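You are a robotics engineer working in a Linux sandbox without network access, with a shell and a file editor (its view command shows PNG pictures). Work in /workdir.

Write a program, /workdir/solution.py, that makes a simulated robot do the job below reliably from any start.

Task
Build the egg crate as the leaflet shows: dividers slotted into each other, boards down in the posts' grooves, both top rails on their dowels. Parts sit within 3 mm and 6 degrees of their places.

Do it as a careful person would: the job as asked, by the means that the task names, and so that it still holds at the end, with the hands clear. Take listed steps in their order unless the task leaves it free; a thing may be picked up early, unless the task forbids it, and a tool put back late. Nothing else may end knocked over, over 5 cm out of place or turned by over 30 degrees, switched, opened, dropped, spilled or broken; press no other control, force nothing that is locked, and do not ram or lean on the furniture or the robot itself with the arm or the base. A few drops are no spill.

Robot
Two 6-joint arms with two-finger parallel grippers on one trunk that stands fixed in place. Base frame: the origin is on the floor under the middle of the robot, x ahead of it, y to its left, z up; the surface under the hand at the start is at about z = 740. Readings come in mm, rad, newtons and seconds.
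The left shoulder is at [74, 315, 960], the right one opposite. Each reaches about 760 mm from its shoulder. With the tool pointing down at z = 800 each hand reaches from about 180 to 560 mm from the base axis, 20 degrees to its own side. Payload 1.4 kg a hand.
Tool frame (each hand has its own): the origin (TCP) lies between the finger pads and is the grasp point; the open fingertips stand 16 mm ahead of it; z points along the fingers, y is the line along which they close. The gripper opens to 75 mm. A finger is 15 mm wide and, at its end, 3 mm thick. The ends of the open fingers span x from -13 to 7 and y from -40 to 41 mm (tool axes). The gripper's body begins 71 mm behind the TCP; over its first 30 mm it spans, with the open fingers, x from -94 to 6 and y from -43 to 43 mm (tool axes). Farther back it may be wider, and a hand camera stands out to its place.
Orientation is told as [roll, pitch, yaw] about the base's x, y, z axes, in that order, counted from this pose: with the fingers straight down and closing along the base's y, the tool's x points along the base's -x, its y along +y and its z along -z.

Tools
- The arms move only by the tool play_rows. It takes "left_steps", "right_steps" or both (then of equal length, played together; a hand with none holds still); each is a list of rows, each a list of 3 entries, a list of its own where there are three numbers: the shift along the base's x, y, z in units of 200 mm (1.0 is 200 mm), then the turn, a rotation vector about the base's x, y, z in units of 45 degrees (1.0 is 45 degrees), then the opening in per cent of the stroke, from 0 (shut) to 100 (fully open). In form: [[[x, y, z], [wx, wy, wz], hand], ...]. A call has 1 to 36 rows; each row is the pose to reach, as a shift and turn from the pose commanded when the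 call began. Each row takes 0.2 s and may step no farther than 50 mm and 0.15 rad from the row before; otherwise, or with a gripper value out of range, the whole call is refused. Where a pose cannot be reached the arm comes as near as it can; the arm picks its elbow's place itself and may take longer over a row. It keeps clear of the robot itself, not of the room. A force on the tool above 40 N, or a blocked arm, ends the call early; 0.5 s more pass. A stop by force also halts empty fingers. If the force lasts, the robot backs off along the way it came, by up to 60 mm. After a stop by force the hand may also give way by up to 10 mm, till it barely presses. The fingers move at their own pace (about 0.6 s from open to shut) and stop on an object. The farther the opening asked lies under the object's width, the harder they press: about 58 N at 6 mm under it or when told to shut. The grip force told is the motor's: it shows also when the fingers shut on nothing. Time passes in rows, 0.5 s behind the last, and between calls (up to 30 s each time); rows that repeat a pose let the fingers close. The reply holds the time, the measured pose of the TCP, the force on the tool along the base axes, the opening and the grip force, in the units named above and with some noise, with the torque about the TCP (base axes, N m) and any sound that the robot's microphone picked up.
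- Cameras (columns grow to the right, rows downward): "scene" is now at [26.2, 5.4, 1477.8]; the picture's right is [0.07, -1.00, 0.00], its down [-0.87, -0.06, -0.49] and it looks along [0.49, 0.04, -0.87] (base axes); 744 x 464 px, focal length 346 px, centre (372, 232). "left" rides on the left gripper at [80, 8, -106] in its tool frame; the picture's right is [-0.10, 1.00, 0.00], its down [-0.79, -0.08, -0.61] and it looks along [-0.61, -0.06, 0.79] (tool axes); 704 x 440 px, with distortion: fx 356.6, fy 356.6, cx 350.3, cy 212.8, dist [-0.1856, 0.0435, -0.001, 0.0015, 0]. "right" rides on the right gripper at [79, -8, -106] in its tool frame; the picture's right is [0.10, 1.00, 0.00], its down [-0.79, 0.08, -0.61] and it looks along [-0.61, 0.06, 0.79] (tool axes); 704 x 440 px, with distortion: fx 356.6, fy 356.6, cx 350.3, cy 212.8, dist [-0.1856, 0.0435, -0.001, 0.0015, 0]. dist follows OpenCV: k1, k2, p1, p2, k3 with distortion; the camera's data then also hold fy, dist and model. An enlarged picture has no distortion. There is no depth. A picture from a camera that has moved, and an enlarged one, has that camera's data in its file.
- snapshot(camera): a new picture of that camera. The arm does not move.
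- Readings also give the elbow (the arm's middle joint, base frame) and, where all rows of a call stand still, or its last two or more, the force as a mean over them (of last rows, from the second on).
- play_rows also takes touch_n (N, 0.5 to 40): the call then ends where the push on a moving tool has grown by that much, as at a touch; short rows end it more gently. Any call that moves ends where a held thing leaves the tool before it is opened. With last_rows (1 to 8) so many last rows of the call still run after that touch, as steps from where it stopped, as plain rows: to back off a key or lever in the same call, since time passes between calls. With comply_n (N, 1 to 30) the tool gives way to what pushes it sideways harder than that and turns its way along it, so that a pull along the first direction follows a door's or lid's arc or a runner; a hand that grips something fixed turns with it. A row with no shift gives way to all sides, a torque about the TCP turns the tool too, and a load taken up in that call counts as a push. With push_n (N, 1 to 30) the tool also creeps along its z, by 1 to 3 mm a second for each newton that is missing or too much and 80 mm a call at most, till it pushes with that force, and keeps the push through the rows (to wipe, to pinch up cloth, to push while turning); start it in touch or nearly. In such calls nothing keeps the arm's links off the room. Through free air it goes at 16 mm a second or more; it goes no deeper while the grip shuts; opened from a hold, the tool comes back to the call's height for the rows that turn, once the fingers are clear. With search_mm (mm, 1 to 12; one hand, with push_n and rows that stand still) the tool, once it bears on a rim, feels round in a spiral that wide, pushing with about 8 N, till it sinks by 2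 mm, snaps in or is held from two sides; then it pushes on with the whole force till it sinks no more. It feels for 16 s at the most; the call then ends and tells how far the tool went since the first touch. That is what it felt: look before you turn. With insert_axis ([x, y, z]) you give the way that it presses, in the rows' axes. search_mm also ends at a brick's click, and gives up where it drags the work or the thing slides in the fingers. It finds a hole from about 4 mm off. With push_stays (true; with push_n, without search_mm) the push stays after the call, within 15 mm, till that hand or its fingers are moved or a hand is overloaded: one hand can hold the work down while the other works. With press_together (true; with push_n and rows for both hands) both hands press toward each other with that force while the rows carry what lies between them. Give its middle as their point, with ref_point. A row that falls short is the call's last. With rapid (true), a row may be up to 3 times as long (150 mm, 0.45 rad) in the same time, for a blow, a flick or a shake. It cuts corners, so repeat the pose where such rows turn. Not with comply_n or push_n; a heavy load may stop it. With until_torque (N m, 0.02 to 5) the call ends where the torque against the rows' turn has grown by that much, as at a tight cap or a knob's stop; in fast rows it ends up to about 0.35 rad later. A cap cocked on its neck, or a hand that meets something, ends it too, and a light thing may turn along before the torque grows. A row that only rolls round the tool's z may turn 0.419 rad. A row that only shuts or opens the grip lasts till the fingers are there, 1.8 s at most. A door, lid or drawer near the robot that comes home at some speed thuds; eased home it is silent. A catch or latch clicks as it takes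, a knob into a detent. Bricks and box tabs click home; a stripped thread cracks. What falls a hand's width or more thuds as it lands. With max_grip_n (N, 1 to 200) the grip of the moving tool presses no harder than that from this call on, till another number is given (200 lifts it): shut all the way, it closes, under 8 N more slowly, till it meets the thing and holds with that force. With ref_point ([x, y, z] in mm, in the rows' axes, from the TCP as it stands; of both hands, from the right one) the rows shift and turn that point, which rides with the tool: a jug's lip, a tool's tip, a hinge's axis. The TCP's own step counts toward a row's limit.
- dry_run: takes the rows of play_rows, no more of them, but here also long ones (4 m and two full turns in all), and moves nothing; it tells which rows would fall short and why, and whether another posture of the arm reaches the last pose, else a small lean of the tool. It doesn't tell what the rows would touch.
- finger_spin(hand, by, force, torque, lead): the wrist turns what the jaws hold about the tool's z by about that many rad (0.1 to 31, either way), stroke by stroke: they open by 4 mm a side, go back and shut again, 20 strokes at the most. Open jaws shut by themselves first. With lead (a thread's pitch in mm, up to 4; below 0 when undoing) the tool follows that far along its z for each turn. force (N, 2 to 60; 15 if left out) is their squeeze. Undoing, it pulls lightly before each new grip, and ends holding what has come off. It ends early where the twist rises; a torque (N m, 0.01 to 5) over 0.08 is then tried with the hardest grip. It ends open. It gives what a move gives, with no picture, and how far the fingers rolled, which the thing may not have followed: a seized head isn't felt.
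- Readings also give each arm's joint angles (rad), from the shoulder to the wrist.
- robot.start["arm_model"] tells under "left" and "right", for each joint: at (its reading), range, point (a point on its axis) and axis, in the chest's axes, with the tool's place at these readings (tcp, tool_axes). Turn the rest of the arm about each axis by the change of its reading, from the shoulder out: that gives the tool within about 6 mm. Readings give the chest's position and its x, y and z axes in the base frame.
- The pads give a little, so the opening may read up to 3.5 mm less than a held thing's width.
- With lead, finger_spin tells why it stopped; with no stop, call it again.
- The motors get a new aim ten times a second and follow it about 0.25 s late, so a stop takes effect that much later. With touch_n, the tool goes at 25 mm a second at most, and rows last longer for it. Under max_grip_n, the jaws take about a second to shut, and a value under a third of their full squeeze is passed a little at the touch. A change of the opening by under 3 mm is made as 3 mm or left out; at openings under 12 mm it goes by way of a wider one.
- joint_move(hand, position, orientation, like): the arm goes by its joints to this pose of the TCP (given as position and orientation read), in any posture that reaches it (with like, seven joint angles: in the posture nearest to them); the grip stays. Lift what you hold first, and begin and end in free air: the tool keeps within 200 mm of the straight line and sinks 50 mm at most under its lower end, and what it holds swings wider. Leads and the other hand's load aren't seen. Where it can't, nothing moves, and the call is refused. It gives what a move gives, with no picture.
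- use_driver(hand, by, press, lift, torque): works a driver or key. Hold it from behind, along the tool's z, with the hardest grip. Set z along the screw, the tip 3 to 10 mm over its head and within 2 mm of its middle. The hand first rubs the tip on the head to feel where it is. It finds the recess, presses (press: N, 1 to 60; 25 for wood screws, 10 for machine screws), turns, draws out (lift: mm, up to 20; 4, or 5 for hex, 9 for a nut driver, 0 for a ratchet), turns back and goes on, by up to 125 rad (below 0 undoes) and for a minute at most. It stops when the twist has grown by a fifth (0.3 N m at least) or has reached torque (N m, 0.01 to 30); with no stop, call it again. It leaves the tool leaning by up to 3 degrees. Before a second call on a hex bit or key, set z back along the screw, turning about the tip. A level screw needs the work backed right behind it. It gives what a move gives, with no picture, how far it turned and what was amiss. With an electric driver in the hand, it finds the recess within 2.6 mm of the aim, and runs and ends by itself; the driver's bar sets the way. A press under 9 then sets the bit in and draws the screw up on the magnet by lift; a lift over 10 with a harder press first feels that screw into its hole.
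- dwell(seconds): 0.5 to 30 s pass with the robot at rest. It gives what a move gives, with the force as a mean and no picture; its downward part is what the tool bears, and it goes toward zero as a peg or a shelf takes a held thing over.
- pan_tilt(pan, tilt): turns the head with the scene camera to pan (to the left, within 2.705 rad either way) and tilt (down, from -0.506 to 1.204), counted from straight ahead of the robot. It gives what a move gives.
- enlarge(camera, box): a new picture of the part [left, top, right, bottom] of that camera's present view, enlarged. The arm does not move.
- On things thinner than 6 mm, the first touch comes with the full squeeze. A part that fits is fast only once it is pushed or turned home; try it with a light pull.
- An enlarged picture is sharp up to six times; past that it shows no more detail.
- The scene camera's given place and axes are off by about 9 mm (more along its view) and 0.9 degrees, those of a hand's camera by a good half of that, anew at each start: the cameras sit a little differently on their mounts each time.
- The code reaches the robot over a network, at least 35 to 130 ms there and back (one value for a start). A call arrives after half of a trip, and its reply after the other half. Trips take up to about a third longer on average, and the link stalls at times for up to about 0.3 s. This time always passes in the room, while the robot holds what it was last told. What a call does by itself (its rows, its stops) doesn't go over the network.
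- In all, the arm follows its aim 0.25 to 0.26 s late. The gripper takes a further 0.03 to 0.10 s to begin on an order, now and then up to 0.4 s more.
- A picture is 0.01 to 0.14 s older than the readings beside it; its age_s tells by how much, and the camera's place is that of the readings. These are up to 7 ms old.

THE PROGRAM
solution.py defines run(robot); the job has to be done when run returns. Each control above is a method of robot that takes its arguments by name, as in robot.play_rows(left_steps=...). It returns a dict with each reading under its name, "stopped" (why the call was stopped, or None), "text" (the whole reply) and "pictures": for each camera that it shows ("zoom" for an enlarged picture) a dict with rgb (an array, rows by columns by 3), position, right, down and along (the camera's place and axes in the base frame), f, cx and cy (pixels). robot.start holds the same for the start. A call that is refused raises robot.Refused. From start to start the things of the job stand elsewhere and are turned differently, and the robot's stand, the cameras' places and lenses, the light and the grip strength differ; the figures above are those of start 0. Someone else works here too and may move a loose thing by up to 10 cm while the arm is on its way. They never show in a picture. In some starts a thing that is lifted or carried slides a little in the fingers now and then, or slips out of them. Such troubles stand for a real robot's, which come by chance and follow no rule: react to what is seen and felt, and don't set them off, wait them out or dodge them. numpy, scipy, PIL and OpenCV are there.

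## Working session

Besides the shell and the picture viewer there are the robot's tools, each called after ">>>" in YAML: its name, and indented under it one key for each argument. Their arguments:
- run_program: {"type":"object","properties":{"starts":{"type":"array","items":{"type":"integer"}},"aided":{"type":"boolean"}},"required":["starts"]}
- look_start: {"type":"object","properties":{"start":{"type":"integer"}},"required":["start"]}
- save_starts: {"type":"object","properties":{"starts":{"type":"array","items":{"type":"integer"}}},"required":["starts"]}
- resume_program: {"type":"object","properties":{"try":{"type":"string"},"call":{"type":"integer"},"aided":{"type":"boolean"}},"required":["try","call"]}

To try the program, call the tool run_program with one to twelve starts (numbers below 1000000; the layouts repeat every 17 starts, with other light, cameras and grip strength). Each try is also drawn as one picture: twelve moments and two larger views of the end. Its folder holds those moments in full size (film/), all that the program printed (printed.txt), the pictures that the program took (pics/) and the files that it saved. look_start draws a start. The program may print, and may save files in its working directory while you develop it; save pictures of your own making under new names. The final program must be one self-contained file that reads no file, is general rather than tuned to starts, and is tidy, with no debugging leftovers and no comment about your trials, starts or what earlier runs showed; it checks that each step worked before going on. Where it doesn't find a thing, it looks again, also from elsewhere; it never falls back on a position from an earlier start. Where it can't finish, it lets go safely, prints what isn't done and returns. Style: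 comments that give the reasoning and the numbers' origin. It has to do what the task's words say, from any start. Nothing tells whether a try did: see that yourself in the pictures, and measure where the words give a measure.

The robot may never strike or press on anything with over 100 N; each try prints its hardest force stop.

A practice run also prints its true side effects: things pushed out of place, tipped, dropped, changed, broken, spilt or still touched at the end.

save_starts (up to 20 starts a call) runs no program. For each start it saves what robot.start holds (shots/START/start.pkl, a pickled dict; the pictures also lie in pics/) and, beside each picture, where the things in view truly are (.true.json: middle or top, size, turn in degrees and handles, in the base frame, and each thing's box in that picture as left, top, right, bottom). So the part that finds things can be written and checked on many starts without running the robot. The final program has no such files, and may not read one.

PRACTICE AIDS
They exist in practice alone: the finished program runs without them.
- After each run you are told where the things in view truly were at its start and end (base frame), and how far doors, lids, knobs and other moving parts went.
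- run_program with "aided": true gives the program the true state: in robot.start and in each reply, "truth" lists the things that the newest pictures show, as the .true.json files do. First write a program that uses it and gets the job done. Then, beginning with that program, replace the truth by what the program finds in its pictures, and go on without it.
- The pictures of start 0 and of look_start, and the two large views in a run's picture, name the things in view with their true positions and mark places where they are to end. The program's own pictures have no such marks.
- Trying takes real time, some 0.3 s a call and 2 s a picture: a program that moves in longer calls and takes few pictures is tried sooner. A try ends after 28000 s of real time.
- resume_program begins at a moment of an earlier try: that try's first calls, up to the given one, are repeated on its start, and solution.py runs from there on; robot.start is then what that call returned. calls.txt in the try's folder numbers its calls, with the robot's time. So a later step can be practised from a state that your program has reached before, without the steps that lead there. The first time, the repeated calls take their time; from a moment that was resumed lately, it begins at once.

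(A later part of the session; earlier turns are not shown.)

```bash
cd /workdir && cat src/70_job.py | sed -n 1,330p
```

```text
# ----------------------------------------------------------------------------
# The job
# ----------------------------------------------------------------------------
# How far a part may sit off its place within its play: mm along, degrees about its axes.
PLAYS = {LONG: ((1.5, 0.3, 0.1), (0.7, 0.1, 0.2)), CROSS: ((0.7, 0.7, 0.15), (1, 0.15, 0.8)),
         POST: ((0.3, 0.3, 0.15), (0.6, 0.6, 2)), SIDE: ((0.5, 0.4, 0.15), (0.6, 0.1, 0.2)),
         END: ((0.5, 0.4, 0.15), (0.6, 0.1, 0.2)), RAIL: ((0.5, 0.5, 0.15), (0.5, 0.15, 0.3))}
HOVER = 3.5  # above a rim while lining up: the pulses scatter by about 1.5 mm in height


def gauge(frame, points, shift, turn_deg, drift=np.zeros(3)):
    """For Arm.settle: the errors of points and of the turn of a frame on the tool, in its axes and in tolerances.

    drift is the way that the points will go per mm of height, which is then no error."""
    R = frame[:3, :3]
    ways = (np.eye(3) - np.outer(drift * (1, 1, 0), EZ)) @ R.T / np.array(shift)[:, None]
    rows = [np.c_[ways, np.cross(point, ways)] for point in apply(frame, points)]
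    return np.vstack(rows + [np.c_[np.zeros((3, 3)), R.T / np.array(turn_deg)[:, None] / DEG]])


class Job(Planner):
    def __init__(self, robot):
        super().__init__(robot)
        self.ready = self.shaken = False
        self.work_place, self.errand, self.slid = None, None, {}
        # A fit or a plan with nothing to go on ends in a ValueError.
        self.troubles = Halt, ValueError, robot.Refused
        self.moves_left, self.slides_left = 45, 6  # 15 parts and 2 stands, and two more goes at each

    # -- getting about
    def travel(self, arm, goal, anyhow=False):
        if not arm.in_step:
            arm.synchronise()
        lack, legs = self.route(arm, drawn_in(goal))
        if lack > 15 and not anyhow:
            self.park(arm.partner)
            lack, legs = self.route(arm, drawn_in(goal))
        self.errand = arm, arm.links(goal)[-1]
        if lack > 15 and not anyhow:
            raise Halt(f"the {arm.name} arm has no free way")
        for leg in legs:
            if not arm.follow(leg):
                raise Halt(f"the {arm.name} arm met something on its way")

    def rest_angles(self, arm):
        """Out to the side, where the arm hides nothing from the head; a part is kept over the table."""
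        x, y, from_wall = (420, 440, 190) if arm.held else (230, 520, 155)
        y = min(y * arm.side, self.wall.local[1, 3] - from_wall)
        return arm.solve(tool_pose((x, y, 950), 50 * DEG * arm.side, 0))

    def parked(self, arm):
        return np.abs(arm.q - self.rest_angles(arm)).max() < 6 * DEG

    def park(self, arm):
        """An arm has to get out somehow, so it takes even a narrow way."""
        if not self.parked(arm):
            self.travel(arm, self.rest_angles(arm), anyhow=True)

    def watch(self, arm):
        goal = self.lookout(arm)
        if np.abs(arm.q - goal).max() > 6 * DEG:
            self.travel(arm, goal)
            self.look([self.view(arm), self.view(None, corners(self.floor))], self.floor)

    def prepare(self):
        for arm in self.arms:
            arm.synchronise()
            arm.follow([self.rest_angles(arm)])
        self.find_kit()
        for arm in self.arms:
            gauged = False
            # Three unlike poses, high enough for the first 30 mm of error, bring that down to a few.
            for x, y, z, heading, tilt in ((280, 220, 960, -20, 0), (380, 400, 950, -75, 5), (370, 130, 930, 20, 12)):
                self.travel(arm, arm.solve(tool_pose((x, y * arm.side, z), heading * arm.side * DEG, tilt * DEG)))
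                view = self.view(arm)
                # The start's picture has another background, which helps unless that is as dark as the fingers.
                gauged = gauged or self.find_fingers(arm, [view, self.wide[arm.name]]) or self.find_fingers(arm, [view])
                self.look([view])
            self.park(arm)
            if not gauged:
                raise Halt(f"the {arm.name} hand's camera does not show its fingers")
        # All places count from the head camera's given one, which may be 20 mm off; the shoulders show by how much.
        self.trunk.local = pose(EX * np.mean([arm.errors[12] for arm in self.arms]))
        self.ready = True

    def study(self, arm, thing, *more, aside=False):
        """Looks at a thing from a hand and, enlarged, from the head and perhaps from the other hand."""
        points = np.vstack([corners(t, 20) for t in (thing, thing.parent or thing, *more) if t.shape])
        views = [self.view(arm), self.view(None, points)]
        if aside:
            views.append(self.view(arm.partner, points))
        self.look(views, thing, *more)
        return views

    # -- taking hold and letting go
    def grip(self, arm, thing, grasp, standoff=22):
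        measure = gauge(np.eye(4), [(0, 0, TIP / 2)], (2, 0.8, 1.2), (1.2, 2, 1))

        def target(back):
            return thing.world @ grasp.take @ pose(-EZ * back)

        arm.open_to(grasp.opening)
        self.travel(arm, arm.solve(target(grasp.depth + standoff)))
        self.study(arm, thing)
        for back in [grasp.depth + short for short in (22, 5) if short < standoff] + [0]:
            arm.glide(target(back))
            arm.settle(target(back), measure / 2, 4)
            self.study(arm, thing)
        if arm.settle(target(0), measure, 6) > 3:
            self.study(arm, thing)
            if arm.settle(target(0), measure, 8) > 4:
                raise Changed(thing) if thing.fallen else Halt(f"the fingers did not get round the {thing.name}")
        arm.open_to(0)
        # The pads give by up to 3.5 mm.
        if not max(grasp.width - 4.5, 1.2) < arm.width < grasp.width + 3:
            raise Changed(thing) if thing.fallen else Halt(f"the fingers closed to {arm.width} mm on the {thing.name}")

    def seize(self, arm, part, grasp):
        """The pads square a gripped part up; within their plane it stays as it was, and may slide later."""
        offset = twist_between(np.eye(4), inv(arm.hand.world) @ part.world @ grasp.take)
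        part.parent, part.place, part.restless, arm.held = arm.hand, None, True, part
        part.local = nudge(np.eye(4), offset * (1, 0, 1, 0, 1, 0)) @ inv(grasp.hold)
        rocking = 0.4 if grasp.width < 30 else 2  # a board that is held by its edges can rock
        part.doubt = doubt((2, 0.5, 2), (rocking, 2, 0.4), grasp.hold)
        part.wander = doubt((2, 0.05, 2), (rocking / 8, 2, 0.05), grasp.hold)

    def holding(self, arm):
        """The grasp that an arm has by now on its part."""
        hold = inv(arm.held.local)
        return Grasps(hold, hold, *np.array([arm.width, min(round(arm.width) + 1 + 2 * MARGIN, STROKE), 20, 0]))

    def pick(self, move):
        arm, part = move.arm, move.part
        racks = [part.parent] if part.parent else []
        self.grip(arm, part, move.grasp)
        self.seize(arm, part, move.grasp)
        if self.entered(part) is None:
            self.lift(arm, 24)
        views = self.study(arm, part, *racks)
        if part.fallen:
            self.turn_to_fit(part, views)

    def let_go(self, arm):
        arm.play([arm.q] * 2)
        arm.held = None
        arm.open_to(arm.width + 1 + 2 * MARGIN)

    def withdraw(self, arm, way=42):
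        arm.follow(drawn_in(arm.line(arm.hand.world, arm.hand.world @ pose(-EZ * way))), 60)

    def put_down(self, arm, spot):
        """Lays the held part on the table."""
        part = arm.held
        self.travel(arm, arm.solve(shifted(spot, EZ * 16) @ inv(part.local)))
        self.study(arm, part)
        self.lower(arm, part, shifted(spot, -EZ))
        arm.play([arm.q] * 2)
        part.rest_on_table()
        self.let_go(arm)
        self.withdraw(arm)
        self.study(arm, part)

    def set_aside(self, arm):
        self.put_down(arm, self.lay_aside(arm.held, [(0, Move(arm, arm.held, self.holding(arm)))]).place)

    def clear_away(self, part, swept=()):
        move = self.lay_aside(part, self.pickings(part), swept)
        self.park(move.arm.partner)
        self.pick(move)
        self.put_down(move.arm, move.place)

    def hand_over(self, move):
        taker, giver, part = move.arm, move.arm.partner, move.part
        self.park(taker)
        self.travel(giver, giver.solve(move.place @ inv(part.local)))
        self.study(giver, part)
        self.grip(taker, part, move.grasp, HANDOVER_WAY - move.grasp.depth)
        giver.held = None
        self.seize(taker, part, move.grasp)
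        self.let_go(giver)
        self.withdraw(giver, HANDOVER_WAY)
        views = self.study(taker, part, aside=True)
        if part.fallen:
            self.turn_to_fit(part, views)

    # -- sliding the floor or a stand
    def drag(self, arm, thing, path):
        """Draws the gripped thing along a path, about 25 mm at a time, and looks where it has got to."""
        hold, lag = inv(thing.world) @ arm.hand.world, np.zeros(6)
        rim = apply(inv(thing.world), corners(thing))
        for i, goal in enumerate(path):
            if i + 1 < len(path) and np.abs(apply(goal, rim) - corners(thing)).max() < 20:
                continue
            aims = arm.line(arm.hand.world, goal @ hold)
            # About 3 N overcome the table's friction; a light lift keeps the hand from adding to it.
            pull = 3 * unit((goal @ hold - arm.hand.world)[:3, 3] * (1, 1, 0)) + EZ
            if not arm.follow(aims, 50, arm.pressing(pull, arm.hand.world[:3, 3]) + lag):
                raise Halt(f"the {thing.name} sticks")
            lag = np.clip(lag + 0.5 * (aims[-1] - arm.q), -3 * DEG, 3 * DEG)
            T = arm.hand.world @ inv(hold)
            thing.local, thing.doubt = flat(*T[:2, 3], thing.local[2, 3], yaw_of(T)), sliding(4, 3)
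            self.study(arm, thing)
            if np.abs(apply(goal, rim) - corners(thing)).max() > 30:
                raise Halt(f"the {thing.name} does not follow")

    def slide(self, thing, path):
        for part in self.in_the_way(thing, path):
            self.clear_away(part, [Frame(T, t.shape) for t in self.family(thing)
                                   for T in path[::2] @ inv(thing.world) @ t.world])
        while len(path) > 1:
            arm, grasp, count = self.handle(thing, path)
            if count < 2:
                raise Halt(f"the {thing.name} cannot be slid any farther")
            self.park(arm.partner)
            self.grip(arm, thing, grasp)
            self.drag(arm, thing, path[1:count])
            self.let_go(arm)
            self.withdraw(arm)
            self.study(arm, thing)
            path = path[count - 1:]

    def rest_of(self, stand, path):
        """What is left of a stand's path; nothing if someone else has moved it off that."""
        rim = apply(inv(stand.world), corners(stand))
        away = np.array([np.abs(apply(T, rim) - corners(stand)).max() for T in path])
        return path[away.argmin():] if away.min() < 35 else path[:0]

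    def bring_in(self, stand):
        """Slides a stand into reach, or on from where a mishap has left it. Tells whether there was a way to go."""
        path = self.rest_of(stand, self.slid[stand]) if stand in self.slid else []
        if not len(path):
            path = self.stand_slide(stand)
            if path is None:
                return False
            self.slid[stand] = path
        if len(path) < 2 or not self.slides_left:
            return False
        self.slides_left -= 1
        self.slide(stand, path)
        return True

    def slide_back(self):
        """A stand that someone else has moved since stays where they put it."""
        stand = list(self.slid)[-1]
        path = self.rest_of(stand, self.slid[stand][::-1])
        if len(path) > 1:
            self.slide(stand, path)
        del self.slid[stand]

    # -- putting a part in
    def rims(self, kind, place, height):
        """How far the parts that guide a part's two ends are off their places at a height, along and across."""
        mates = [t for t in self.things if t.kind is MATES[kind] and t.place is not None]
        offsets = np.zeros((2, 2))
        for i, end in enumerate((-SPAN[kind], SPAN[kind]) if mates else ()):
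            point = apply(place, (end, 0, min(height, SLOT_END) if kind is CROSS else height))
            mate = min(mates, key=lambda t: np.linalg.norm(t.place[:2, 3] - point[:2]))
            offsets[i] = (apply(mate.local @ inv(mate.place), point) - point) @ place[:3, :2]
        return offsets

    def opening(self, kind, place, gate):
        """A gate over a place, in the room, shifted and turned with the parts that form its rim."""
        along, across = np.clip(self.rims(kind, place, gate.height), -gate.follows, gate.follows).T
        yaw = (across[1] - across[0]) / (2 * SPAN[kind])
        return self.floor.world @ place @ flat(along[gate.ends].mean(), across.mean(), 0, yaw) @ gate.pose

    def way_in(self, part, place):
        """The gates as things stand. Long dividers that lean unlike each other are caught one by one.

        A slot binds on a divider that leans 11 degrees against it, so the end over the one that leans more
        outwards dips first. It draws that one parallel to the other, and levels out if that leans outwards too."""
        if part.kind is not CROSS or self.tied():
            return gates(part.kind)
        lean = self.rims(CROSS, place, SLOT_END)[:, 0]
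        outward, above = lean * (-1, 1), self.heights(part, self.floor.world @ place) - SLOT_END
        caught = above < -2
        low = (outward - 0.3 * above + 20 * caught).argmax()
        level = np.ptp(lean) < 2.4 and (caught.sum() != 1 or outward[1 - low] > 2)
        return gates(CROSS, 0 if level else 2 * low - 1, abs(lean.mean()) > 1)

    def wedged(self, kind, place):
        """A board that has missed a groove drives its posts 5 mm or more apart."""
        return kind in (SIDE, END) and np.diff(self.rims(kind, place, POST_HEIGHT)[:, 0])[0] > 4.5

    def heights(self, part, goal):
        """How far the two guided points of a part are above where a pose has them."""
        ends = np.outer((-1, 1), EX * SPAN[part.kind])
        return (apply(part.world, ends) - apply(goal, ends))[:, 2]

    def passed(self, part, place, gate, depth, tries=0):
        """Whether the part is so far past a rim, or stands on the floor, where a divider has to be in its place too."""
        goal = self.opening(part.kind, place, gate)
        heights = self.heights(part, goal)[gate.ends]
        if gate.height:
            return heights.max() < -depth
        off = twist_between(goal, part.world)
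        stray = {LONG: abs(off[0]) / 2, CROSS: abs(off[1]) + abs(off[5]) * CLIP_Y}.get(part.kind, 0)
        # What a stiff hold keeps from the last millimetres drops home when it is let go.
        extra = (0, 0.2, 0.6, 2.5, 2.5)[tries]
        return heights.mean() < 1.2 + extra and heights.max() < 2 + extra and stray < 0.9 + 0.2 * tries

    def hover(self, arm, part, goal, gate):
        """The tool's pose just above a gate from which the shoulder's pitch alone takes the part through it.

        Joints break free at different moments, so a straight start strays by more than the chamfers take.
        Also gives the measure for settling there, and the part's rise per radian of that pitch."""
        q = arm.solve(shifted(goal, -EZ * gate.late) @ inv(part.local))
        swing = point_slopes(arm.links(q), goal[:3, 3])[0, :, 1]
        ends = np.outer((-1, 1), EX * SPAN[part.kind]) - EZ * TENON * (part.kind is POST)
        measure = gauge(part.local, ends, (*gate.slack, 1.3), (1.2, 1.5, 1.2), goal[:3, :3].T @ swing / swing[2])
        return arm.links(q + np.eye(6)[1] * (HOVER + gate.late) / swing[2])[-1], measure, swing[2]

    def lower(self, arm, part, goal, force=4.0):
        """Takes the held part down to a pose in short steps, pushing where its guides hold it back."""
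        for _ in range(8):
            start = self.heights(part, goal).mean()
            if start < 2:
                break
            step = shifted(goal, EZ * max(start - 16, 0) * (start > 20))
            arm.glide(step @ inv(part.local), 40)
            if self.heights(part, step).mean() > 3:
                arm.glide(step @ inv(part.local), 40, push=arm.pressing(-EZ * force, part.world[:3, 3]))
                arm.play([arm.q])
            if start - self.heights(part, goal).mean() < 1:
                break

    def press(self, arm, part, force):
        arm.play([arm.q + arm.pressing(-EZ * force, part.world[:3, 3])] * 2 + [arm.q])

    def swing(self, arm, part, goal, rise, depth):
```

```bash
cd /workdir && sed -n 330,660p src/70_job.py
```

```text
    def swing(self, arm, part, goal, rise, depth):
        """Pitches the shoulder till the part is so far past a gate."""
        for _ in range(3):
            left = self.heights(part, goal).mean() + depth
            if left > 1:
                arm.pulse(-np.eye(6)[1] * left / rise)

    def thread(self, arm, part, place):
        """Looks, and deals with the first gate that the part has not passed. Tells whether it got through all."""
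        tries, stage, patience, strained = [0] * len(gates(part.kind)), 0, 0, 0
        while max(tries) < 4 and strained < 2:
            self.study(arm, part, self.floor, aside=True)
            if self.wedged(part.kind, place) and self.heights(part, self.floor.world @ place).max() < POST_HEIGHT:
                return False
            way = self.way_in(part, place)
            while stage and not self.passed(part, place, way[stage - 1], 0.3):
                stage -= 1
            while self.passed(part, place, way[stage], 2, tries[stage]):
                stage += 1
                if stage == len(way):
                    return True
            gate = way[stage]
            goal = self.opening(part.kind, place, gate)
            off = twist_between(goal, part.world)
            if (stage or off[2] < 0) and (np.abs(off[:2]).max() > 9 or np.abs(off[3:]).max() > 13 * DEG):
                return False
            if gate.slack is None:
                # Its guides take it home.
                self.lower(arm, part, goal, 3 + 2 * tries[stage])
                self.press(arm, part, 7 + 2 * tries[stage])
                tries[stage] += 1
                continue
            if not patience:
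                # After two misses the pictures are not trusted to the half millimetre.
                dither = self.rng.normal(size=2) * 0.8 * (tries[stage] > 1)
            # The post that a board lies against gives way by up to 4 mm, so each new go leans on it farther.
            along = 0.8 * tries[stage] * np.sign(gate.pose[0, 3]) or dither[0]
            above, measure, rise = self.hover(arm, part, goal @ pose((along, dither[1], 0)), gate)
            miss = twist_between(above, arm.hand.world)
            if np.abs(measure @ miss).max() > 1.15 + 0.2 * patience:
                if np.linalg.norm(miss[:3]) > 5:
                    self.lower(arm, part, shifted(above @ part.local, EZ * 4))
                    arm.glide(shifted(above, EZ * 1.5), 40)
                patience += 1
                strained += arm.settle(above, measure) > 3 or patience > 5
                continue
            self.swing(arm, part, goal, rise, 3 if gate.height else 0.5)
            if gate.height or tries[stage]:
                self.lower(arm, part, shifted(goal, -EZ * (4.5 if gate.height else 2)), 3 + tries[stage])
            tries[stage], patience, strained = tries[stage] + 1, 0, 0
        return False

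    def lift(self, arm, height):
        """Straight up, in short steps: long ones stray enough to take the neighbours along."""
        start = arm.hand.world
        for z in np.linspace(0, height, int(height / 13) + 2)[1:]:
            arm.follow(drawn_in(arm.line(arm.hand.world, shifted(start, EZ * z))), 40)

    def insert(self, arm, part, place):
        """Up to three goes from above; a part that others rest on is only pushed down, never drawn out."""
        kind = part.kind
        for _ in range(3):
            start = shifted(self.opening(kind, place, gates(kind)[0]), EZ * 18)
            fresh = self.entered(part) is None
            if fresh:
                self.travel(arm, arm.solve(start @ inv(part.local)))
            if self.thread(arm, part, place):
                return
            # Past the hand a board's tilt shows to 2 degrees only, so near home it is let go and measured afresh.
            nearly = fresh and kind in (SIDE, END) and self.heights(part, self.floor.world @ place).max() < 10
            if (self.buried(part) or nearly and not self.wedged(kind, place)) and self.entered(part) is not None:
                return
            self.lift(arm, max(-self.heights(part, start).min() - 6, 5))
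            self.study(arm, part, self.floor, aside=True)
        raise Halt(f"the {part.name} does not go in")

    def seat(self, part):
        """Counts a part as built in if it sits inside the task's 3 mm and 6 degrees, well inside if still free."""
        place = self.entered(part)
        if place is not None:
            goal = self.floor.world @ place
            off = twist_between(goal, part.world)
            # A long divider is free to tip, till the cross dividers hold it better than its hidden ends show.
            off[0 if self.tied() else 3] *= part.kind is not LONG
            # A board's ends are hidden in the grooves, which leave it half a millimetre. Outside one it is 15 mm off.
            off[[0, 1, 3]] *= part.kind not in (SIDE, END)
            # Under both rails little of a board shows, and it has only 2 mm of room.
            capped = part.kind in (SIDE, END) and not self.vacant(RAIL)
            off[2] *= not capped
            down = self.heights(part, goal).max() < 3 + 3 * capped
            mm, degrees = (3, 6) if self.buried(part) else (2.5, 4.5)
            within = down and np.linalg.norm(off[:3]) < mm and np.linalg.norm(off[3:]) < degrees * DEG
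            # Between boards a post is off only while one of them wedges it; the rails will prove it upright.
            if within or part.kind is POST and self.buried(part):
                part.attach(self.floor)
                part.place, part.fallen = place, False
        for placed in (t for t in self.things if t.place is not None):
            placed.restless = placed.kind is LONG and not self.tied()
            tipping = doubt(0, (5 * placed.restless, 0, 0), pose(EZ * 3.5))
            placed.doubt = placed.wander = doubt(*PLAYS[placed.kind]) + tipping

    def release(self, arm, part):
        """Lets go of a part in its place, and sees whether it stays."""
        arm.play([arm.q] * 2)
        part.attach(self.floor)
        part.doubt = part.wander = doubt(0.8, (5 if part.kind is LONG else 1, 0.7, 0.7))
        self.let_go(arm)
        self.study(arm, part, self.floor, aside=True)
        self.withdraw(arm)
        views = self.study(arm, part, self.floor, aside=True)
        if part.kind is POST and part.fallen:
            self.turn_to_fit(part, views, upright=True)
        self.seat(part)
        self.shaken = part.place is None

    def deliver(self, arm, planned=None):
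        """Builds in the held part, or passes it to the other hand if it cannot be built in as it is held."""
        part, place = arm.held, self.entered(arm.held)
        if place is None:
            grasp = self.holding(arm)
            places, costs = self.deliveries(arm, part, grasp[None], lenient=True)
            costs = costs[:, 0] + oddness(part.kind, grasp.hold) - [3 * np.array_equal(p, planned) for p in places]
            if costs.min() > HANDOVER_COST:
                cost, move = self.handover(arm, part, grasp)
                if cost < min(costs.min(), NEVER):
                    return self.hand_over(move)
            if costs.min() > 40:
                return self.set_aside(arm)
            place = places[costs.argmin()]
        self.watch(arm.partner)
        self.insert(arm, part, place)
        self.release(arm, part)

    # -- the whole
    def advance(self, kind):
        """Does the next thing that is needed to build in a part of this kind."""
        for arm in self.arms:
            if arm.held:
                return self.deliver(arm) if arm.held.kind is kind else self.set_aside(arm)
        for part in self.family(self.floor)[1:]:
            if part.kind is not kind and part.place is None and self.entered(part) is None:
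                return self.clear_away(part)
        # What has fallen goes first, as it may lie on the others; if they are in its way, they do.
        strays = [[t] for t in self.loose(kind) if t.fallen or t.parent is self.floor]
        for parts in filter(None, strays + [[t for t in self.loose(kind) if [t] not in strays]]):
            move, stand = self.next_move(parts), parts[0].parent
            if move is None and parts not in strays and stand and stand.kind in RACKS[:2] and self.bring_in(stand):
                return
            move = move or self.fetch(parts[0])
            if move:
                self.watch(move.arm.partner)
                self.pick(move)
                return self.deliver(move.arm, move.place)
        self.work_place = None
        raise Halt(f"no {kind.name} is in reach")

    def inspect(self):
        """With the hands clear, measures every part afresh from three sides."""
        for arm in self.arms:
            self.watch(arm)
        parts = self.family(self.floor)[1:]
        views = [self.view(arm, corners(self.floor, 40)) for arm in (None, *self.arms)]
        for part in parts:
            # A long divider that is not tied can slide along its clips while most of its edges still fit.
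            slides = part.kind is LONG and not self.tied()
            part.restless = slides or part.place is None
            part.doubt = doubt(0.7, 0.8) if part.place is not None else doubt(2, 2)
            part.wander = doubt((10 if slides else 0.7, 0.7, 0.7), 0.8)
        self.look(views, self.floor)
        for part in parts:
            part.place = None
        for part in sorted(parts, key=lambda t: -LEAFLET.index(t.kind)):
            count, share = support(self.marks, part)
            if count > 30 and share < 0.3:
                self.lose(part)
            else:
                self.seat(part)
        self.shaken = False

    def undone(self):
        return [kind for kind in LEAFLET if self.vacant(kind)]

    def build(self):
        while self.moves_left:
            self.moves_left -= 1
            while self.missing:
                self.find_fallen(self.missing[0])
            if self.work_place is None or np.abs(corners(self.floor) - self.work_place).max() > 40:
                path = self.floor_slide()
                # With no good place for it, the floor stays, and the parts are handed over as needed.
                if path is not None:
                    self.slide(self.floor, path)
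                self.work_place = corners(self.floor)
            if self.shaken:
                self.inspect()
            elif self.undone():
                self.advance(self.undone()[0])
            elif self.slid:
                self.slide_back()
            else:
                self.inspect()
                if not self.undone():
                    return

    # -- after trouble
    def get_clear(self):
        """Brings both hands out of the work; only a part that is truly held stays in the fingers."""
        reply = self.robot.dwell(seconds=1.0)
        for arm in self.arms:
            arm.read(reply)
            if arm.has_lost():
                self.lose(arm.held)
                arm.held = None
        for arm in sorted(self.arms, key=lambda a: a.held is not None):
            if not arm.in_step:
                arm.synchronise()
            if arm.held and self.buried(arm.held) and self.entered(arm.held) is not None:
                arm.held.attach(self.floor)
                arm.held = None
            if arm.held is None and arm.grip == 0:
                self.let_go(arm)
            if arm.held is None and self.gaps(arm, arm.q[None])[0] < 20:
                self.withdraw(arm)
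            elif arm.held and self.entered(arm.held) is not None:
                self.lift(arm, ENTRY[arm.held.kind] + 5)
        for arm in sorted(self.arms, key=lambda a: a.held is not None):
            self.park(arm)

    def recover(self, trouble):
        self.errand[0].mishaps.append(self.errand[1])
        self.shaken = len(self.family(self.floor)) > 1
        for arm in self.arms:
            # Pulses against a contact have taught nothing about the joints' friction.
            arm.stickiness, arm.in_step = np.zeros((2, 6)), False
        self.get_clear()
        for arm in self.arms:
            # A wrong fit may have spoilt the estimate of the arm's errors, so it is trusted less.
            arm.doubt += FIRST_DOUBT / 20
            if arm.held:
                arm.held.doubt = arm.held.doubt + 20 * arm.held.wander
                self.study(arm, arm.held)
        self.take_stock(getattr(trouble, "thing", None))

    def bears_out(self, part, views, loose, least):
        """Fits a missing part's edges, and tells whether so large a share of them shows."""
        screens = self.things + [part, self.trunk]
        self.turn_to_fit(part, views)
        hunt(views, [part], screens, part, loose, self.rng)
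        count, share = support(fit(views, [part], screens, {part: loose}, (2, 1))[0])
        return count > 40 and share > least

    def find_fallen(self, part):
        """Looks for a missing part from the head, and then with a hand from one side after another."""
        kind, last, chart = part.kind, part.world, height_chart(self.things)
        for arm in self.arms:
            self.park(arm)
        clues = [self.clues(self.view(), kind)]
        for reach in (80, 80, 160, 300):
            spot = (locate(kind, clues, chart, self.open_table, last, reach, self.rng)[0] @ kind.middle)[:3, 3]
            views = [self.view(None, spot + box_points(np.full(3, -110), np.full(3, 110), 1e3) * (1, 1, 0.3))]
            clues.append(self.clues(views[0], kind))
            part.local, score = locate(kind, [clues[0], clues[-1]], chart, self.open_table, last, reach, self.rng)
            # On the open table one view is enough, and a hand would see nothing there to tell its own place by.
            if score > 1 and part.over_table()[3] < 9:
                part.rest_on_table()
                free = clearance(carried(part.world, outline_balls(part)), self.things, table=0) > 0
                if free and self.bears_out(part, views, part.doubt, 0.65):
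                    break
            cost, goal, arm = self.overlook(part, [c.view.camera.world[:3, 3] for c in clues])
            if cost > NEVER / 2:
                continue
            arm.open_to(STROKE)
            self.travel(arm, goal)
            views.append(self.view(arm))
            with suppress(Changed):
                self.look(views[::-1])
            views[1].camera = Frame(arm.camera.world)
            clues.append(self.clues(views[1], kind))
            part.local, score = locate(kind, clues[1:], chart, self.open_table, last, reach, self.rng)
            if score > 0.5 and self.bears_out(part, views, doubt(1.5, 1.5, kind.middle), 0.5):
                break
            self.park(arm)
        else:
            part.local = last
            raise Halt(f"the {part.name} could not be found")
        self.adopt(part)
        self.seat(part)

    def abandon(self, arm):
        """Lays a held part aside or, failing that, lowers it where it is till it touches, and lets go."""
        if arm.held:
            with suppress(*self.troubles):
                self.set_aside(arm)
        if arm.held:
            with suppress(*self.troubles):
                down = shifted(arm.hand.world, EZ * (TABLE - corners(arm.held)[:, 2].min()))
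                arm.play(drawn_in(arm.line(arm.hand.world, down)), touch_n=15)
            self.let_go(arm)
            self.withdraw(arm)

    def finish(self):
        """Lets go of whatever is still held, takes the hands away and tells what is left."""
        for step in (self.get_clear, *[partial(self.abandon, arm) for arm in self.arms], self.get_clear):
            with suppress(*self.troubles):
                step()
        left = [f"{len(self.vacant(kind))} {kind.name}" for kind in self.undone()]
        print("Not built in: " + ", ".join(left) if left else "The crate is built.")


def run(robot):
    job, trouble = Job(robot), None
    for _ in range(14):
        try:
            if not job.ready:
                job.prepare()
            elif trouble:
                job.recover(trouble)
            job.build()
            break
        except job.troubles as why:
            print("Trouble:", why)
            trouble = why
    job.finish()
```

```bash
cd /workdir && grep -n -B12 -A12 "meet the robot" runs/030_start100/printed.txt | cut -c1-200 | head -120; cat dev/hook.py
```

```text
1:The right arm stopped: it would meet the robot
2-Trouble: the right arm met something on its way
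3:The right arm stopped: it would meet the robot
4-Trouble: the right arm met something on its way
5:The right arm stopped: it would meet the robot
6-The crate is built.
# ---- development hooks: log file and overlays
import time as _time, traceback as _tb, sys as _sys, pickle as _pickle
np.set_printoptions(precision=2,suppress=True,linewidth=200)
_L=open('log.txt','w'); _S={'n':0,'clock':0,'calls':0,'depth':0,'pulses':0}
def _log(*a):
    print('%4d %6.1f'%(_S['calls'],_S['clock']),' '*_S['depth'],*a,file=_L); _L.flush()
def _f(v): return '['+' '.join('%.1f'%x for x in np.ravel(v))+']'
def _tw(t): return _f(np.r_[t[:3],t[3:]/DEG])
def _draw(view,marks):
    im=np.ascontiguousarray(view.rgb[:,:,::-1]).copy()
    b=view.blind>0; im[b]=im[b]*.8+(50,0,0)
    for m in marks:
        if m.view is view:
            for p,w in zip(m.uv,m.residuals(1.)[1]):
                cv2.circle(im,tuple((p*8).round().astype(int)),5,(0,255,0) if w>.15 else (255,0,255),-1,cv2.LINE_AA,3)
    return cv2.copyMakeBorder(im,0,max(0,470-im.shape[0]),0,0,0)[:470]
class _Robot:
    def __init__(s,r): s._r=r
    def __getattr__(s,k):
        v=getattr(s._r,k)
        if k in('start','Refused'): return v
        def f(**kw):
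            _S['calls']+=1
            out=v(**kw); _S['clock']=out.get('clock',_S['clock']); _S['last']=out
            rest=' '.join(l for l in out['text'].split('\n') if not l.startswith(('clock','left_','right_','chest','head pan')))
            if out.get('stopped'): _log('STOPPED',k,rest[:300])
            elif k=='play_rows' and any(w in rest for w in('thud','click','sound','short','hear')): _log('TEXT',rest[:300])
            return out
        return f
def _wrap(cls,name,after=None,before=None):
    if not hasattr(cls,name): return
    f=getattr(cls,name)
    def g(self,*a,**k):
        c=before(self,*a,**k) if before else _log(name,*[getattr(x,'name',None) or getattr(getattr(x,'part',0),'name','') for x in a])
        _S['depth']+=1
        try: r=f(self,*a,**k)
        except Exception as e:
            _S['depth']-=1
            if after and name=='look': after(self,c,None,*a,**k)
            _log(name,'RAISED',type(e).__name__,e) if not hasattr(e,'_seen') else 0
            if not isinstance(e,Halt) and not hasattr(e,'_seen'): _log(_tb.format_exc()[-600:])
            e._seen=1; raise
        _S['depth']-=1
        if after: after(self,c,r,*a,**k)
        return r
    setattr(cls,name,g)
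def _b_look(self,views,*w,**k): return [a.hand.local for a in self.arms],[t.local for t in w],_time.time()
def _a_look(self,c,r,views,*w,**k):
    _S['n']+=1
    s='look#%d %.1fs'%(_S['n'],_time.time()-c[2])+''.join(' %d/%.2f'%support([m]) for m in self.marks)
    for a,T in zip(self.arms,c[0]):
        d=twist_between(T,a.hand.local)
        if np.abs(d).max()>0 and views[0].camera is a.camera: s+=' hand'+_tw(d)
    for t,T in zip(w,c[1]): s+=' %s %d/%.2f'%(t.name[:5],*support(self.marks,t))+(_tw(twist_between(T,t.local)) if t.parent is not None else _f(twist_between(T,t.local)[[0,1,5]]*(1,1,1/DEG)))
    if w and _S.get('place') is not None and w[0].kind in LEAFLET and self.floor in w: s+=' AT'+_tw(twist_between(self.floor.world@_S['place'],w[0].world))
    if w and w[0].parent is None: s+=' @'+_f(np.r_[w[0].world[:2,3],yaw_of(w[0].world)/DEG])+' z%.1f'%[a for a in self.arms if views[0].camera is a.camera or views[0].camera is self.head][0].hand.world[2,3]
    _log(s)
    cv2.imwrite('look%03d.jpg'%_S['n'],np.hstack([_draw(v,self.marks) for v in views]),[cv2.IMWRITE_JPEG_QUALITY,88])
_wrap(Bench,'look',_a_look,_b_look)
_wrap(Bench,'seek',lambda self,c,r,v,s,sc,f,l:_log('  seek moved',f.name or 'hand',_tw(twist_between(c,f.local))) if r else 0,lambda self,v,s,sc,f,l:f.local)
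def _b_ins(self,arm,part,place): _S['place']=place; _log('insert',part.name,_f(place[:2,3]))
_wrap(Job,'insert',None,_b_ins)
for _n in('pick','watch','park','let_go','slide','recover','put_down','take_stock','hand_over','clear_away','set_aside','inspect','finish','lose','slide_back'): _wrap(Job,_n)
_wrap(Job,'drag',lambda self,c,r,arm,t,path:_log('dragged',_f(np.r_[t.world[:2,3],yaw_of(t.world)/DEG]),'goal',_f(np.r_[path[-1][:2,3],yaw_of(path[-1])/DEG])),lambda self,arm,t,path:_log('drag',arm.name,t.name,_f(np.r_[t.world[:2,3],yaw_of(t.world)/DEG]),len(path)))
def _a_grip(self,c,r,arm,thing,g,*a,**k): _log('gripped',arm.width,'w%.0f d%.0f cost %.1f'%(g.width,g.depth,g.cost),'q',_f(arm.q/DEG))
_wrap(Job,'grip',_a_grip)
_wrap(Job,'lower',lambda self,c,r,arm,part,goal,*a,**k:_log('lowered',_f(c),'->',_tw(twist_between(goal,part.world))),lambda self,arm,part,goal,*a,**k:self.heights(part,goal))
_P=open('pulses.txt','w')
def _b_pulse(self,c): _S['pulses']+=1; _S['bk']=self.stickiness.copy(); return self.q
def _a_pulse(self,c,r,ch):
    sw=_sys._getframe(2).f_code.co_name!='settle'
    if sw: _log('swing',_f(ch[1]/DEG*10),_f((self.q-c)/DEG*10))
    print(_S['calls'],self.side,int(sw),int(self.held is not None),*['%.3f'%v for v in np.r_[c,ch,_S['bk'][(ch<0).astype(int),np.arange(6)],self.q-c]/DEG],file=_P); _P.flush()
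_wrap(Arm,'pulse',_a_pulse,_b_pulse)
_wrap(Job,'thread',lambda self,c,r,*a:0 if r else _log('RETREAT'),lambda self,arm,*a:_log('thread q',_f(arm.q/DEG)))
_wrap(Arm,'settle',lambda self,c,r,goal,*a,**k:_log('settle',c[1],_S['pulses']-c[0],'pulses -> %.2f'%r,_tw(twist_between(goal,self.hand.world))),lambda self,goal,*a,**k:(_S['pulses'],_tw(twist_between(goal,self.hand.world))))
_wrap(Bench,'find_fingers',lambda self,c,r,arm,*a:_log('fingers',r,_tw(twist_between(c,arm.camera.local))),lambda self,arm,*a:arm.camera.local)
def _a_kit(self,c,r,*a):
    _log('kit',[(t.name,_f(np.r_[t.world[:2,3],yaw_of(t.world)/DEG]),'%.2f'%support(self.marks,t)[1]) for t in self.things if t.parent is None])
_wrap(Bench,'find_kit',_a_kit)
_wrap(Job,'prepare',lambda self,c,r:[_log(a.name,'errors',_f(a.errors[:12]/DEG),_tw(a.errors[12:18]),_tw(a.errors[18:])) for a in self.arms])
def _a_seat(self,c,r,part):
    _log('seat',part.name,'OK' if part.place is not None else 'NO',_tw(twist_between(self.floor.world@c,part.world)) if c is not None else 'not entered')
_wrap(Job,'seat',_a_seat,lambda self,part:self.entered(part))
_wrap(Job,'advance',None,lambda self,kind:None)
_wrap(Job,'turn_to_fit',lambda self,c,r,part,*a,**k:_log('turned',part.name,_tw(twist_between(c,part.local))) if not np.allclose(c,part.local) else 0,lambda self,part,*a,**k:part.local)
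def _a_ff(self,c,r,part): _log('found',part.name,_f((part.world@part.kind.middle)[:3,3]),'up',_f(part.world[2,:3]*10),'on',part.parent and part.parent.name)
_wrap(Job,'find_fallen',_a_ff)
_locate=locate
def locate(kind,clues,chart,op,last,reach,rng):
    t0=_time.time(); T,s=_locate(kind,clues,chart,op,last,reach,rng); _S['loc']=_S.get('loc',0)+1; job=_S['job']
    _log('locate#%d %.0fs'%(_S['loc'],_time.time()-t0),kind.name,'score %.2f'%s,_f((T@kind.middle)[:3,3]),'up',_f(T[2,:3]*10))
    views=[c.view for c in clues]; p=Thing(kind,T); ms=[Marks(v,[p],job.things+[p]) for v in views]; ms=[m for m in ms if len(m.uv)]
    for m in ms: m.search(4)
    cv2.imwrite('loc%03d.jpg'%_S['loc'],np.hstack([_draw(v,ms) for v in views[-2:]]),[cv2.IMWRITE_JPEG_QUALITY,88])
    _pickle.dump(dict(kind=kind.name,last=last,reach=reach,T=T,open=job.open_table,things=[(t.name,t.world) for t in job.things],
        views=[dict(rgb=cv2.imencode('.png',v.rgb)[1],f=v.f,centre=v.centre,dist=v.dist,blind=np.packbits(v.blind),T=v.camera.world) for v in views]),open('loc%03d.pkl'%_S['loc'],'wb'))
    return T,s
_wrap(Job,'prepare',None,lambda self:_S.update(job=self))
def _a_way(self,c,r,part,place):
    if part.kind is CROSS and not self.tied(): _log('  leans',_f(self.rims(CROSS,place,SLOT_END)),'ends',r[1].ends,'plumb',r[3].height)
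_wrap(Job,'way_in',_a_way,lambda *a:0)
def _a_wed(self,c,r,kind,place):
    if kind in(SIDE,END): _log('  posts',_f(self.rims(kind,place,POST_HEIGHT)),'WEDGED' if r else '')
_wrap(Job,'wedged',_a_wed,lambda *a:0)
_run=run
def run(robot):
    t0=_time.time()
    try: _run(_Robot(robot))
    except Exception: _log(_tb.format_exc()); print(_tb.format_exc()[-700:])
    _log('END real %.0f s'%(_time.time()-t0))
```

```bash
cd /workdir && grep -n -A14 "robot's body" runs/030_start100/log.txt | cut -c1-330 | head -90; grep -l "robot's body" runs/*/log.txt
```

```text
636:1267 1366.9     TEXT right hand out of reach, approached as far as the arm can: row 6 (row 6: the arm would meet the robot's body; short by 9.0 mm and 0.0 rad) right joints allow a turn about the tool's z of: [0.0, -2.618]
637-1267 1366.9    grip RAISED Halt the right arm met something on its way
638-1267 1366.9  recover 
639-1271 1373.1   park left
640-1272 1378.5   park right
641-1274 1385.7   take_stock 
642-1276 1385.7    look#217 0.1s 2211/0.87 floor 1775/0.90[-0.0 0.0 -0.0] @[340.9 -1.1 179.2] z947.3
643-1277 1385.7    look#218 0.3s 833/0.58 short 833/0.58[0.2 -0.0 0.0] @[315.0 301.3 -84.2] z947.3
644-1278 1385.7    look#219 0.1s 1387/0.80 long  907/0.74[0.2 0.1 0.1] @[474.2 -235.2 -113.8] z947.3
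645-1279 1385.7    look#220 0.0s 206/0.92 post  206/0.92[0.3 -0.2 0.1] @[545.7 263.7 -74.2] z947.3
646-1280 1385.7    look#221 0.0s 322/0.90 top r 254/0.92[-0.1 -0.1 0.1] @[310.0 -322.6 90.2] z947.3
647-1281 1385.7    look#222 0.0s 167/0.88 top r 167/0.88[-0.6 -0.1 -0.0] @[198.6 -329.4 88.0] z947.3
648-1281 1385.7  inspect
649-1281 1385.7   watch left
650-1284 1393.2    look#223 0.6s 777/0.76 2214/0.88 hand[0.5 -0.3 -0.2 -0.0 -0.1 -0.1] floor 2587/0.87[-0.0 -0.1 0.0] @[340.9 -1.0 179.2] z1008.7
--
699:1351 1479.1     TEXT right hand out of reach, approached as far as the arm can: row 7 (row 7: the arm would meet the robot's body; short by 7.0 mm and 0.0 rad) right joints allow a turn about the tool's z of: [3.142, 0.0]
700-1351 1479.1    grip RAISED Halt the right arm met something on its way
701-1351 1479.1  recover 
702-1355 1485.3   park left
703-1356 1490.8   park right
704-1358 1498.5   take_stock 
705-1360 1498.5    look#237 0.1s 2218/0.87 floor 1804/0.90[-0.0 0.0 0.0] @[340.9 -1.1 179.2] z946.3
706-1361 1498.5    look#238 0.3s 833/0.59 short 833/0.59[0.2 0.0 -0.0] @[315.0 301.3 -84.2] z946.3
707-1362 1498.5    look#239 0.0s 1403/0.81 long  907/0.75[0.3 0.1 -0.1] @[474.2 -235.2 -113.9] z946.3
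708-1363 1498.5    look#240 0.0s 206/0.92 post  206/0.92[0.1 -0.1 -0.1] @[545.7 263.8 -74.2] z946.3
709-1364 1498.5    look#241 0.0s 167/0.89 top r 167/0.89[-0.1 -0.0 -0.1] @[198.6 -329.4 88.0] z946.3
710-1364 1498.5  inspect
711-1364 1498.5   watch left
712-1367 1505.6    look#242 0.6s 730/0.80 2222/0.88 hand[0.3 0.3 -0.6 0.1 -0.1 0.2] floor 2604/0.88[-0.1 -0.1 -0.0] @[340.9 -1.0 179.2] z1008.3
713-1367 1505.6   watch right
--
736:1383 1530.4     TEXT right hand out of reach, approached as far as the arm can: row 3 (row 3: the arm would meet the robot's body; short by 4.0 mm and 0.0 rad) right joints allow a turn about the tool's z of: [0.0, -2.793]
737-1384 1531.6     settle [0.9 -3.5 -5.7 1.4 0.5 0.6] 1 pulses -> 0.51 [-1.8 -0.3 0.8 1.2 -1.2 0.1]
738-1386 1531.6     look#247 0.2s 190/0.93 113/0.90 hand[0.3 0.2 -0.2 -0.0 0.0 -0.0] top r 303/0.92[-0.0 0.1 -0.1] @[198.6 -329.5 87.9] z762.8
739-1392 1539.6     settle [-1.5 0.0 0.7 1.2 -1.2 -0.1] 6 pulses -> 2.98 [0.3 -2.3 0.8 0.5 0.0 -0.2]
740-1393 1540.8    gripped 24.4 w24 d10 cost 3.7 q [-20.1 14.5 60.4 28.2 -7.1 68.3]
741-1397 1545.1       seek moved top rail [0.7 -0.6 -3.0 -1.2 -2.4 0.3]
742-1397 1545.1    look#248 0.3s 93/1.00 117/0.82 hand[-0.1 0.0 0.0 -0.1 -0.1 -0.0] top r 210/0.90[0.2 -0.7 -6.5 -3.3 0.2 -0.1]
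743-1397 1545.1   watch left
744-1397 1545.1   insert top rail [105.0 0.0]
745-1401 1558.5    thread q [65.3 28.3 1.1 58.7 -4.2 -27.6]
746-1404 1558.5     look#249 0.8s 890/0.87 44/0.95 999/0.86 hand[2.0 1.2 2.0 -0.2 0.4 0.1] top r 181/0.94[1.0 0.0 0.8 -0.2 -0.2 0.1] floor 1590/0.87[0.3 0.3 -0.2] AT[4.0 -2.1 29.9 -0.7 -0.9 -0.1]
747-1405 1561.8     lowered [7.3 11.5] -> [1.0 -0.2 0.3 -0.3 -0.1 -0.1]
748-1410 1568.4     settle [0.9 -0.7 -0.0 -0.1 0.3 0.1] 4 pulses -> 0.71 [0.1 0.1 0.4 -0.4 0.1 0.0]
749-1413 1568.4        seek moved short stand [2.2 -1.3 -0.0 0.0 -0.0 0.1]
750-1413 1568.4     look#250 1.0s 881/0.88 54/0.98 1003/0.88 hand[-0.1 0.0 -0.2 -0.0 -0.1 -0.0] top r 188/0.90[-0.3 0.0 -0.1 -0.1 -0.1 0.0] floor 1581/0.88[0.0 -0.2 0.0] AT[-1.3 -0.0 16.2 -0.3 0.6 -0.0]
runs/026_start42/log.txt
runs/026_start44/log.txt
runs/026_start49/log.txt
runs/029_start79/log.txt
runs/030_start100/log.txt
```

```bash
cd /workdir && for r in 026_start42 026_start44 026_start49 029_start79; do echo == $r; grep -n -B3 -A3 "robot's body" runs/$r/log.txt | cut -c1-260 | head -24; done; echo; grep -c "out of reach" runs/0{29,30}_*/log.txt | grep -v ":0"
```

```text
== 026_start42
402- 511  904.9   locate#30 17s cross divider score 3.09 [971.9 -313.2 759.4] up [-0.1 6.2 7.9]
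403- 511  904.9   turned cross divider [-0.0 0.0 50.0 180.0 0.0 0.0]
404- 511  904.9   park right
405: 513  927.9    TEXT right hand out of reach, approached as far as the arm can: row 1 (row 1: the arm would meet the robot's body; short by 9.0 mm and 0.035 rad) right joints allow a turn about the tool's z of: [0.0, 0.0] the right forearm leant on somethin
406- 513  927.9   park RAISED Halt the right arm met something on its way
407- 513  927.9  recover 
408- 515  929.5   park left
--
425- 534  964.7   look RAISED Changed things have moved
426- 534  964.7   locate#33 5s cross divider score 1.20 [962.5 -311.2 767.0] up [-1.1 -6.2 -7.8]
427- 534  964.7   park right
428: 535  978.2    TEXT right hand out of reach, approached as far as the arm can: row 34 (row 34: the arm would meet the robot's body; short by 7.0 mm and 0.017 rad) right joints allow a turn about the tool's z of: [0.0, -0.175]
429- 535  978.2   park RAISED Halt the right arm met something on its way
430- 535  978.2  recover 
431- 537  979.7   park left
--
447- 555 1009.9   look RAISED Changed things have moved
448- 555 1009.9   locate#36 8s cross divider score 1.25 [964.0 -311.8 765.8] up [-1.0 -6.2 -7.8]
449- 555 1009.9   park right
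450: 556 1023.3    TEXT right hand out of reach, approached as far as the arm can: row 34 (row 34: the arm would meet the robot's body; short by 7.0 mm and 0.017 rad) right joints allow a turn about the tool's z of: [0.0, -0.175]
451- 556 1023.3   park RAISED Halt the right arm met something on its way
452- 556 1023.3  recover 
453- 558 1024.9   park left
--
== 026_start44
256- 321  530.7     TEXT left hand out of reach, approached as far as the arm can: row 2 (row 2: joint 4 at its end (1 is at the shoulder); short by 37.0 mm and 0.105 rad) left joints allow a turn about the tool's z of: [0.0, -2.443]
257- 324  531.6     look#81 0.6s 182/0.70 1113/0.77 hand[0.2 -0.6 -0.1 0.1 0.0 -0.1] long  168/0.62[0.0 0.3 -0.3 0.6 0.0 -0.0]
258- 325  533.3     TEXT left hand out of reach, approached as far as the arm can: row 1 (row 1: joint 4 at its end (1 is at the shoulder); short by 47.0 mm and 0.087 rad) left joints allow a turn about the tool's z of: [0.0, -2.443]
259: 326  536.4     TEXT left hand out of reach, approached as far as the arm can: row 12 (row 12: the arm would meet the robot's body; short by 6.0 mm and 0.035 rad) left joints allow a turn about the tool's z of: [1.047, 0.0]
260: 327  537.2       TEXT left hand out of reach, approached as far as the arm can: row 1 (row 1: the arm would meet the robot's body; short by 116.0 mm and 0.384 rad) left joints allow a turn about the tool's z of: [1.047, 0.0]
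261- 327  537.2     settle [313.0 -4.7 -505.0 -88.3 -21.9 -26.7] 1 pulses -> inf [313.3 -5.0 -504.4 -88.4 -21.8 -26.5]
262- 329  537.2     look#82 0.9s 110/0.68 1115/0.77 hand[0.5 -0.3 0.1 0.0 -0.0 0.1] long  170/0.63[-0.2 0.1 -0.4 0.5 0.0 -0.0]
263: 330  538.8     TEXT left hand out of reach, approached as far as the arm can: row 1 (row 1: the arm would meet the robot's body; short by 29.0 mm and 0.122 rad) left joints allow a turn about the tool's z of: [1.047, 0.0]
264: 331  539.7       TEXT left hand out of reach, approached as far as the arm can: row 1 (row 1: the arm would meet the robot's body; short by 127.0 mm and 0.384 rad) left joints allow a turn about the tool's z of: [1.047, 0.0]
265- 331  539.7     settle [314.0 -9.0 -531.3 -89.0 -21.4 -26.0] 1 pulses -> inf [313.7 -9.3 -531.5 -89.0 -21.4 -26.0]
266- 333  539.7     look#83 0.5s 123/0.64 1114/0.78 hand[-0.0 -0.2 -0.1 -0.0 -0.0 0.0] long  169/0.64[-0.1 -0.0 -0.4 0.3 0.0 -0.0]
267: 334  541.4       TEXT left hand out of reach, approached as far as the arm can: row 1 (row 1: the arm would meet the robot's body; short by 129.0 mm and 0.384 rad) left joints allow a turn about the tool's z of: [1.047, 0.0]
268- 334  541.4     settle [313.4 -11.7 -531.8 -89.3 -21.5 -25.9] 1 pulses -> inf [313.5 -11.7 -531.7 -89.3 -21.5 -25.9]
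269- 336  541.4     look#84 0.8s 123/0.65 1106/0.78 hand[0.0 -0.2 -0.1 -0.0 -0.0 0.0] long  160/0.67[-0.0 0.2 -0.3 0.5 -0.0 0.0]
270: 337  543.0       TEXT left hand out of reach, approached as far as the arm can: row 1 (row 1: the arm would meet the robot's body; short by 122.0 mm and 0.384 rad) left joints allow a turn about the tool's z of: [1.047, 0.0]
271- 337  543.0     settle [313.7 -15.4 -531.5 -89.7 -21.8 -25.7] 1 pulses -> inf [313.8 -15.3 -531.1 -89.7 -21.8 -25.7]
272- 337  543.0    grip RAISED Halt the fingers did not get round the long divider
273- 337  543.0  recover 
--
626- 706 1062.2    look#205 1.1s 696/0.68 1225/0.81 hand[1.1 0.1 -0.6 -0.1 -0.1 -0.2] floor 951/0.78[-0.1 0.1 0.0] @[416.9 -3.4 134.8] z1009.5
627- 706 1062.2   watch right
628- 707 1064.2    TEXT right hand out of reach, approached as far as the arm can: row 1 (row 1: the arm can't take that pose from this posture; short by 17.0 mm and 0.122 rad) right joints allow a turn about the tool's z of: [2.094, -0.698] stops so far: 1, t
629: 708 1066.4    TEXT right hand out of reach, approached as far as the arm can: row 8 (row 8: the arm would meet the robot's body; short by 13.0 mm and 0.087 rad) right joints allow a turn about the tool's z of: [2.269, 0.0] stops so far: 1, the hardest at 
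630- 708 1066.4   watch RAISED Halt the right arm met something on its way
== 026_start49
1001-2038 1987.9   watch left
1002-2038 1987.9   pick top rail
1003-2038 1987.9    grip right top rail 
1004:2040 1994.3     TEXT right hand out of reach, approached as far as the arm can: row 10 (row 10: the arm would meet the robot's body; short by 4.0 mm and 0.07 rad) right joints allow a turn about the tool's z of: [0.0, -1.92]
1005-2040 1994.3    grip RAISED Halt the right arm met something on its way
1006-2040 1994.3  recover 
1007-2042 1996.7   park left
== 029_start79
239- 435  465.3     look#90 0.8s 1119/0.86 77/0.96 447/0.83 hand[-0.1 0.0 -0.2 -0.0 -0.0 0.0] cross 178/0.90[0.1 -0.0 -0.0 -0.0 -0.1 0.0] floor 879/0.85[0.0 -0.0 -0.0] AT[-0.7 0.5 0.2 0.2 -0.0 -0.3]
240- 436  467.1   let_go right
241- 441  469.4   look#91 0.5s 1129/0.87 78/0.97 440/0.85 hand[0.3 -0.2 0.1 0.1 0.0 -0.0] cross 187/0.91[-0.0 -0.3 -0.2 -0.3 0.1 -0.0] floor 1059/0.88[-0.1 0.0 0.0] AT[-0.6 0.4 0.1 0.1 -0.1 -0.3]
242: 442  471.8   TEXT right hand out of reach, approached as far as the arm can: row 5 (row 5: the arm would meet the robot's body; short by 3.0 mm and 0.0 rad) right joints allow a turn about the tool's z of: [1.047, -3.142]
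243- 445  471.8   look#92 1.3s 1367/0.82 39/0.95 570/0.83 hand[-0.2 -0.8 1.1 0.2 0.0 0.1] cross 196/0.89[-0.0 0.0 0.0 -0.0 0.0 -0.0] floor 1120/0.86[0.0 0.1 -0.0] AT[-0.6 0.4 0.1 0.0 -0.0 -0.3]
244- 445  471.8   seat cross divider OK [-0.6 0.4 0.1 0.0 -0.0 -0.3]
245- 445  471.8   watch right

runs/029_start79/log.txt:1
runs/030_start100/log.txt:3
```

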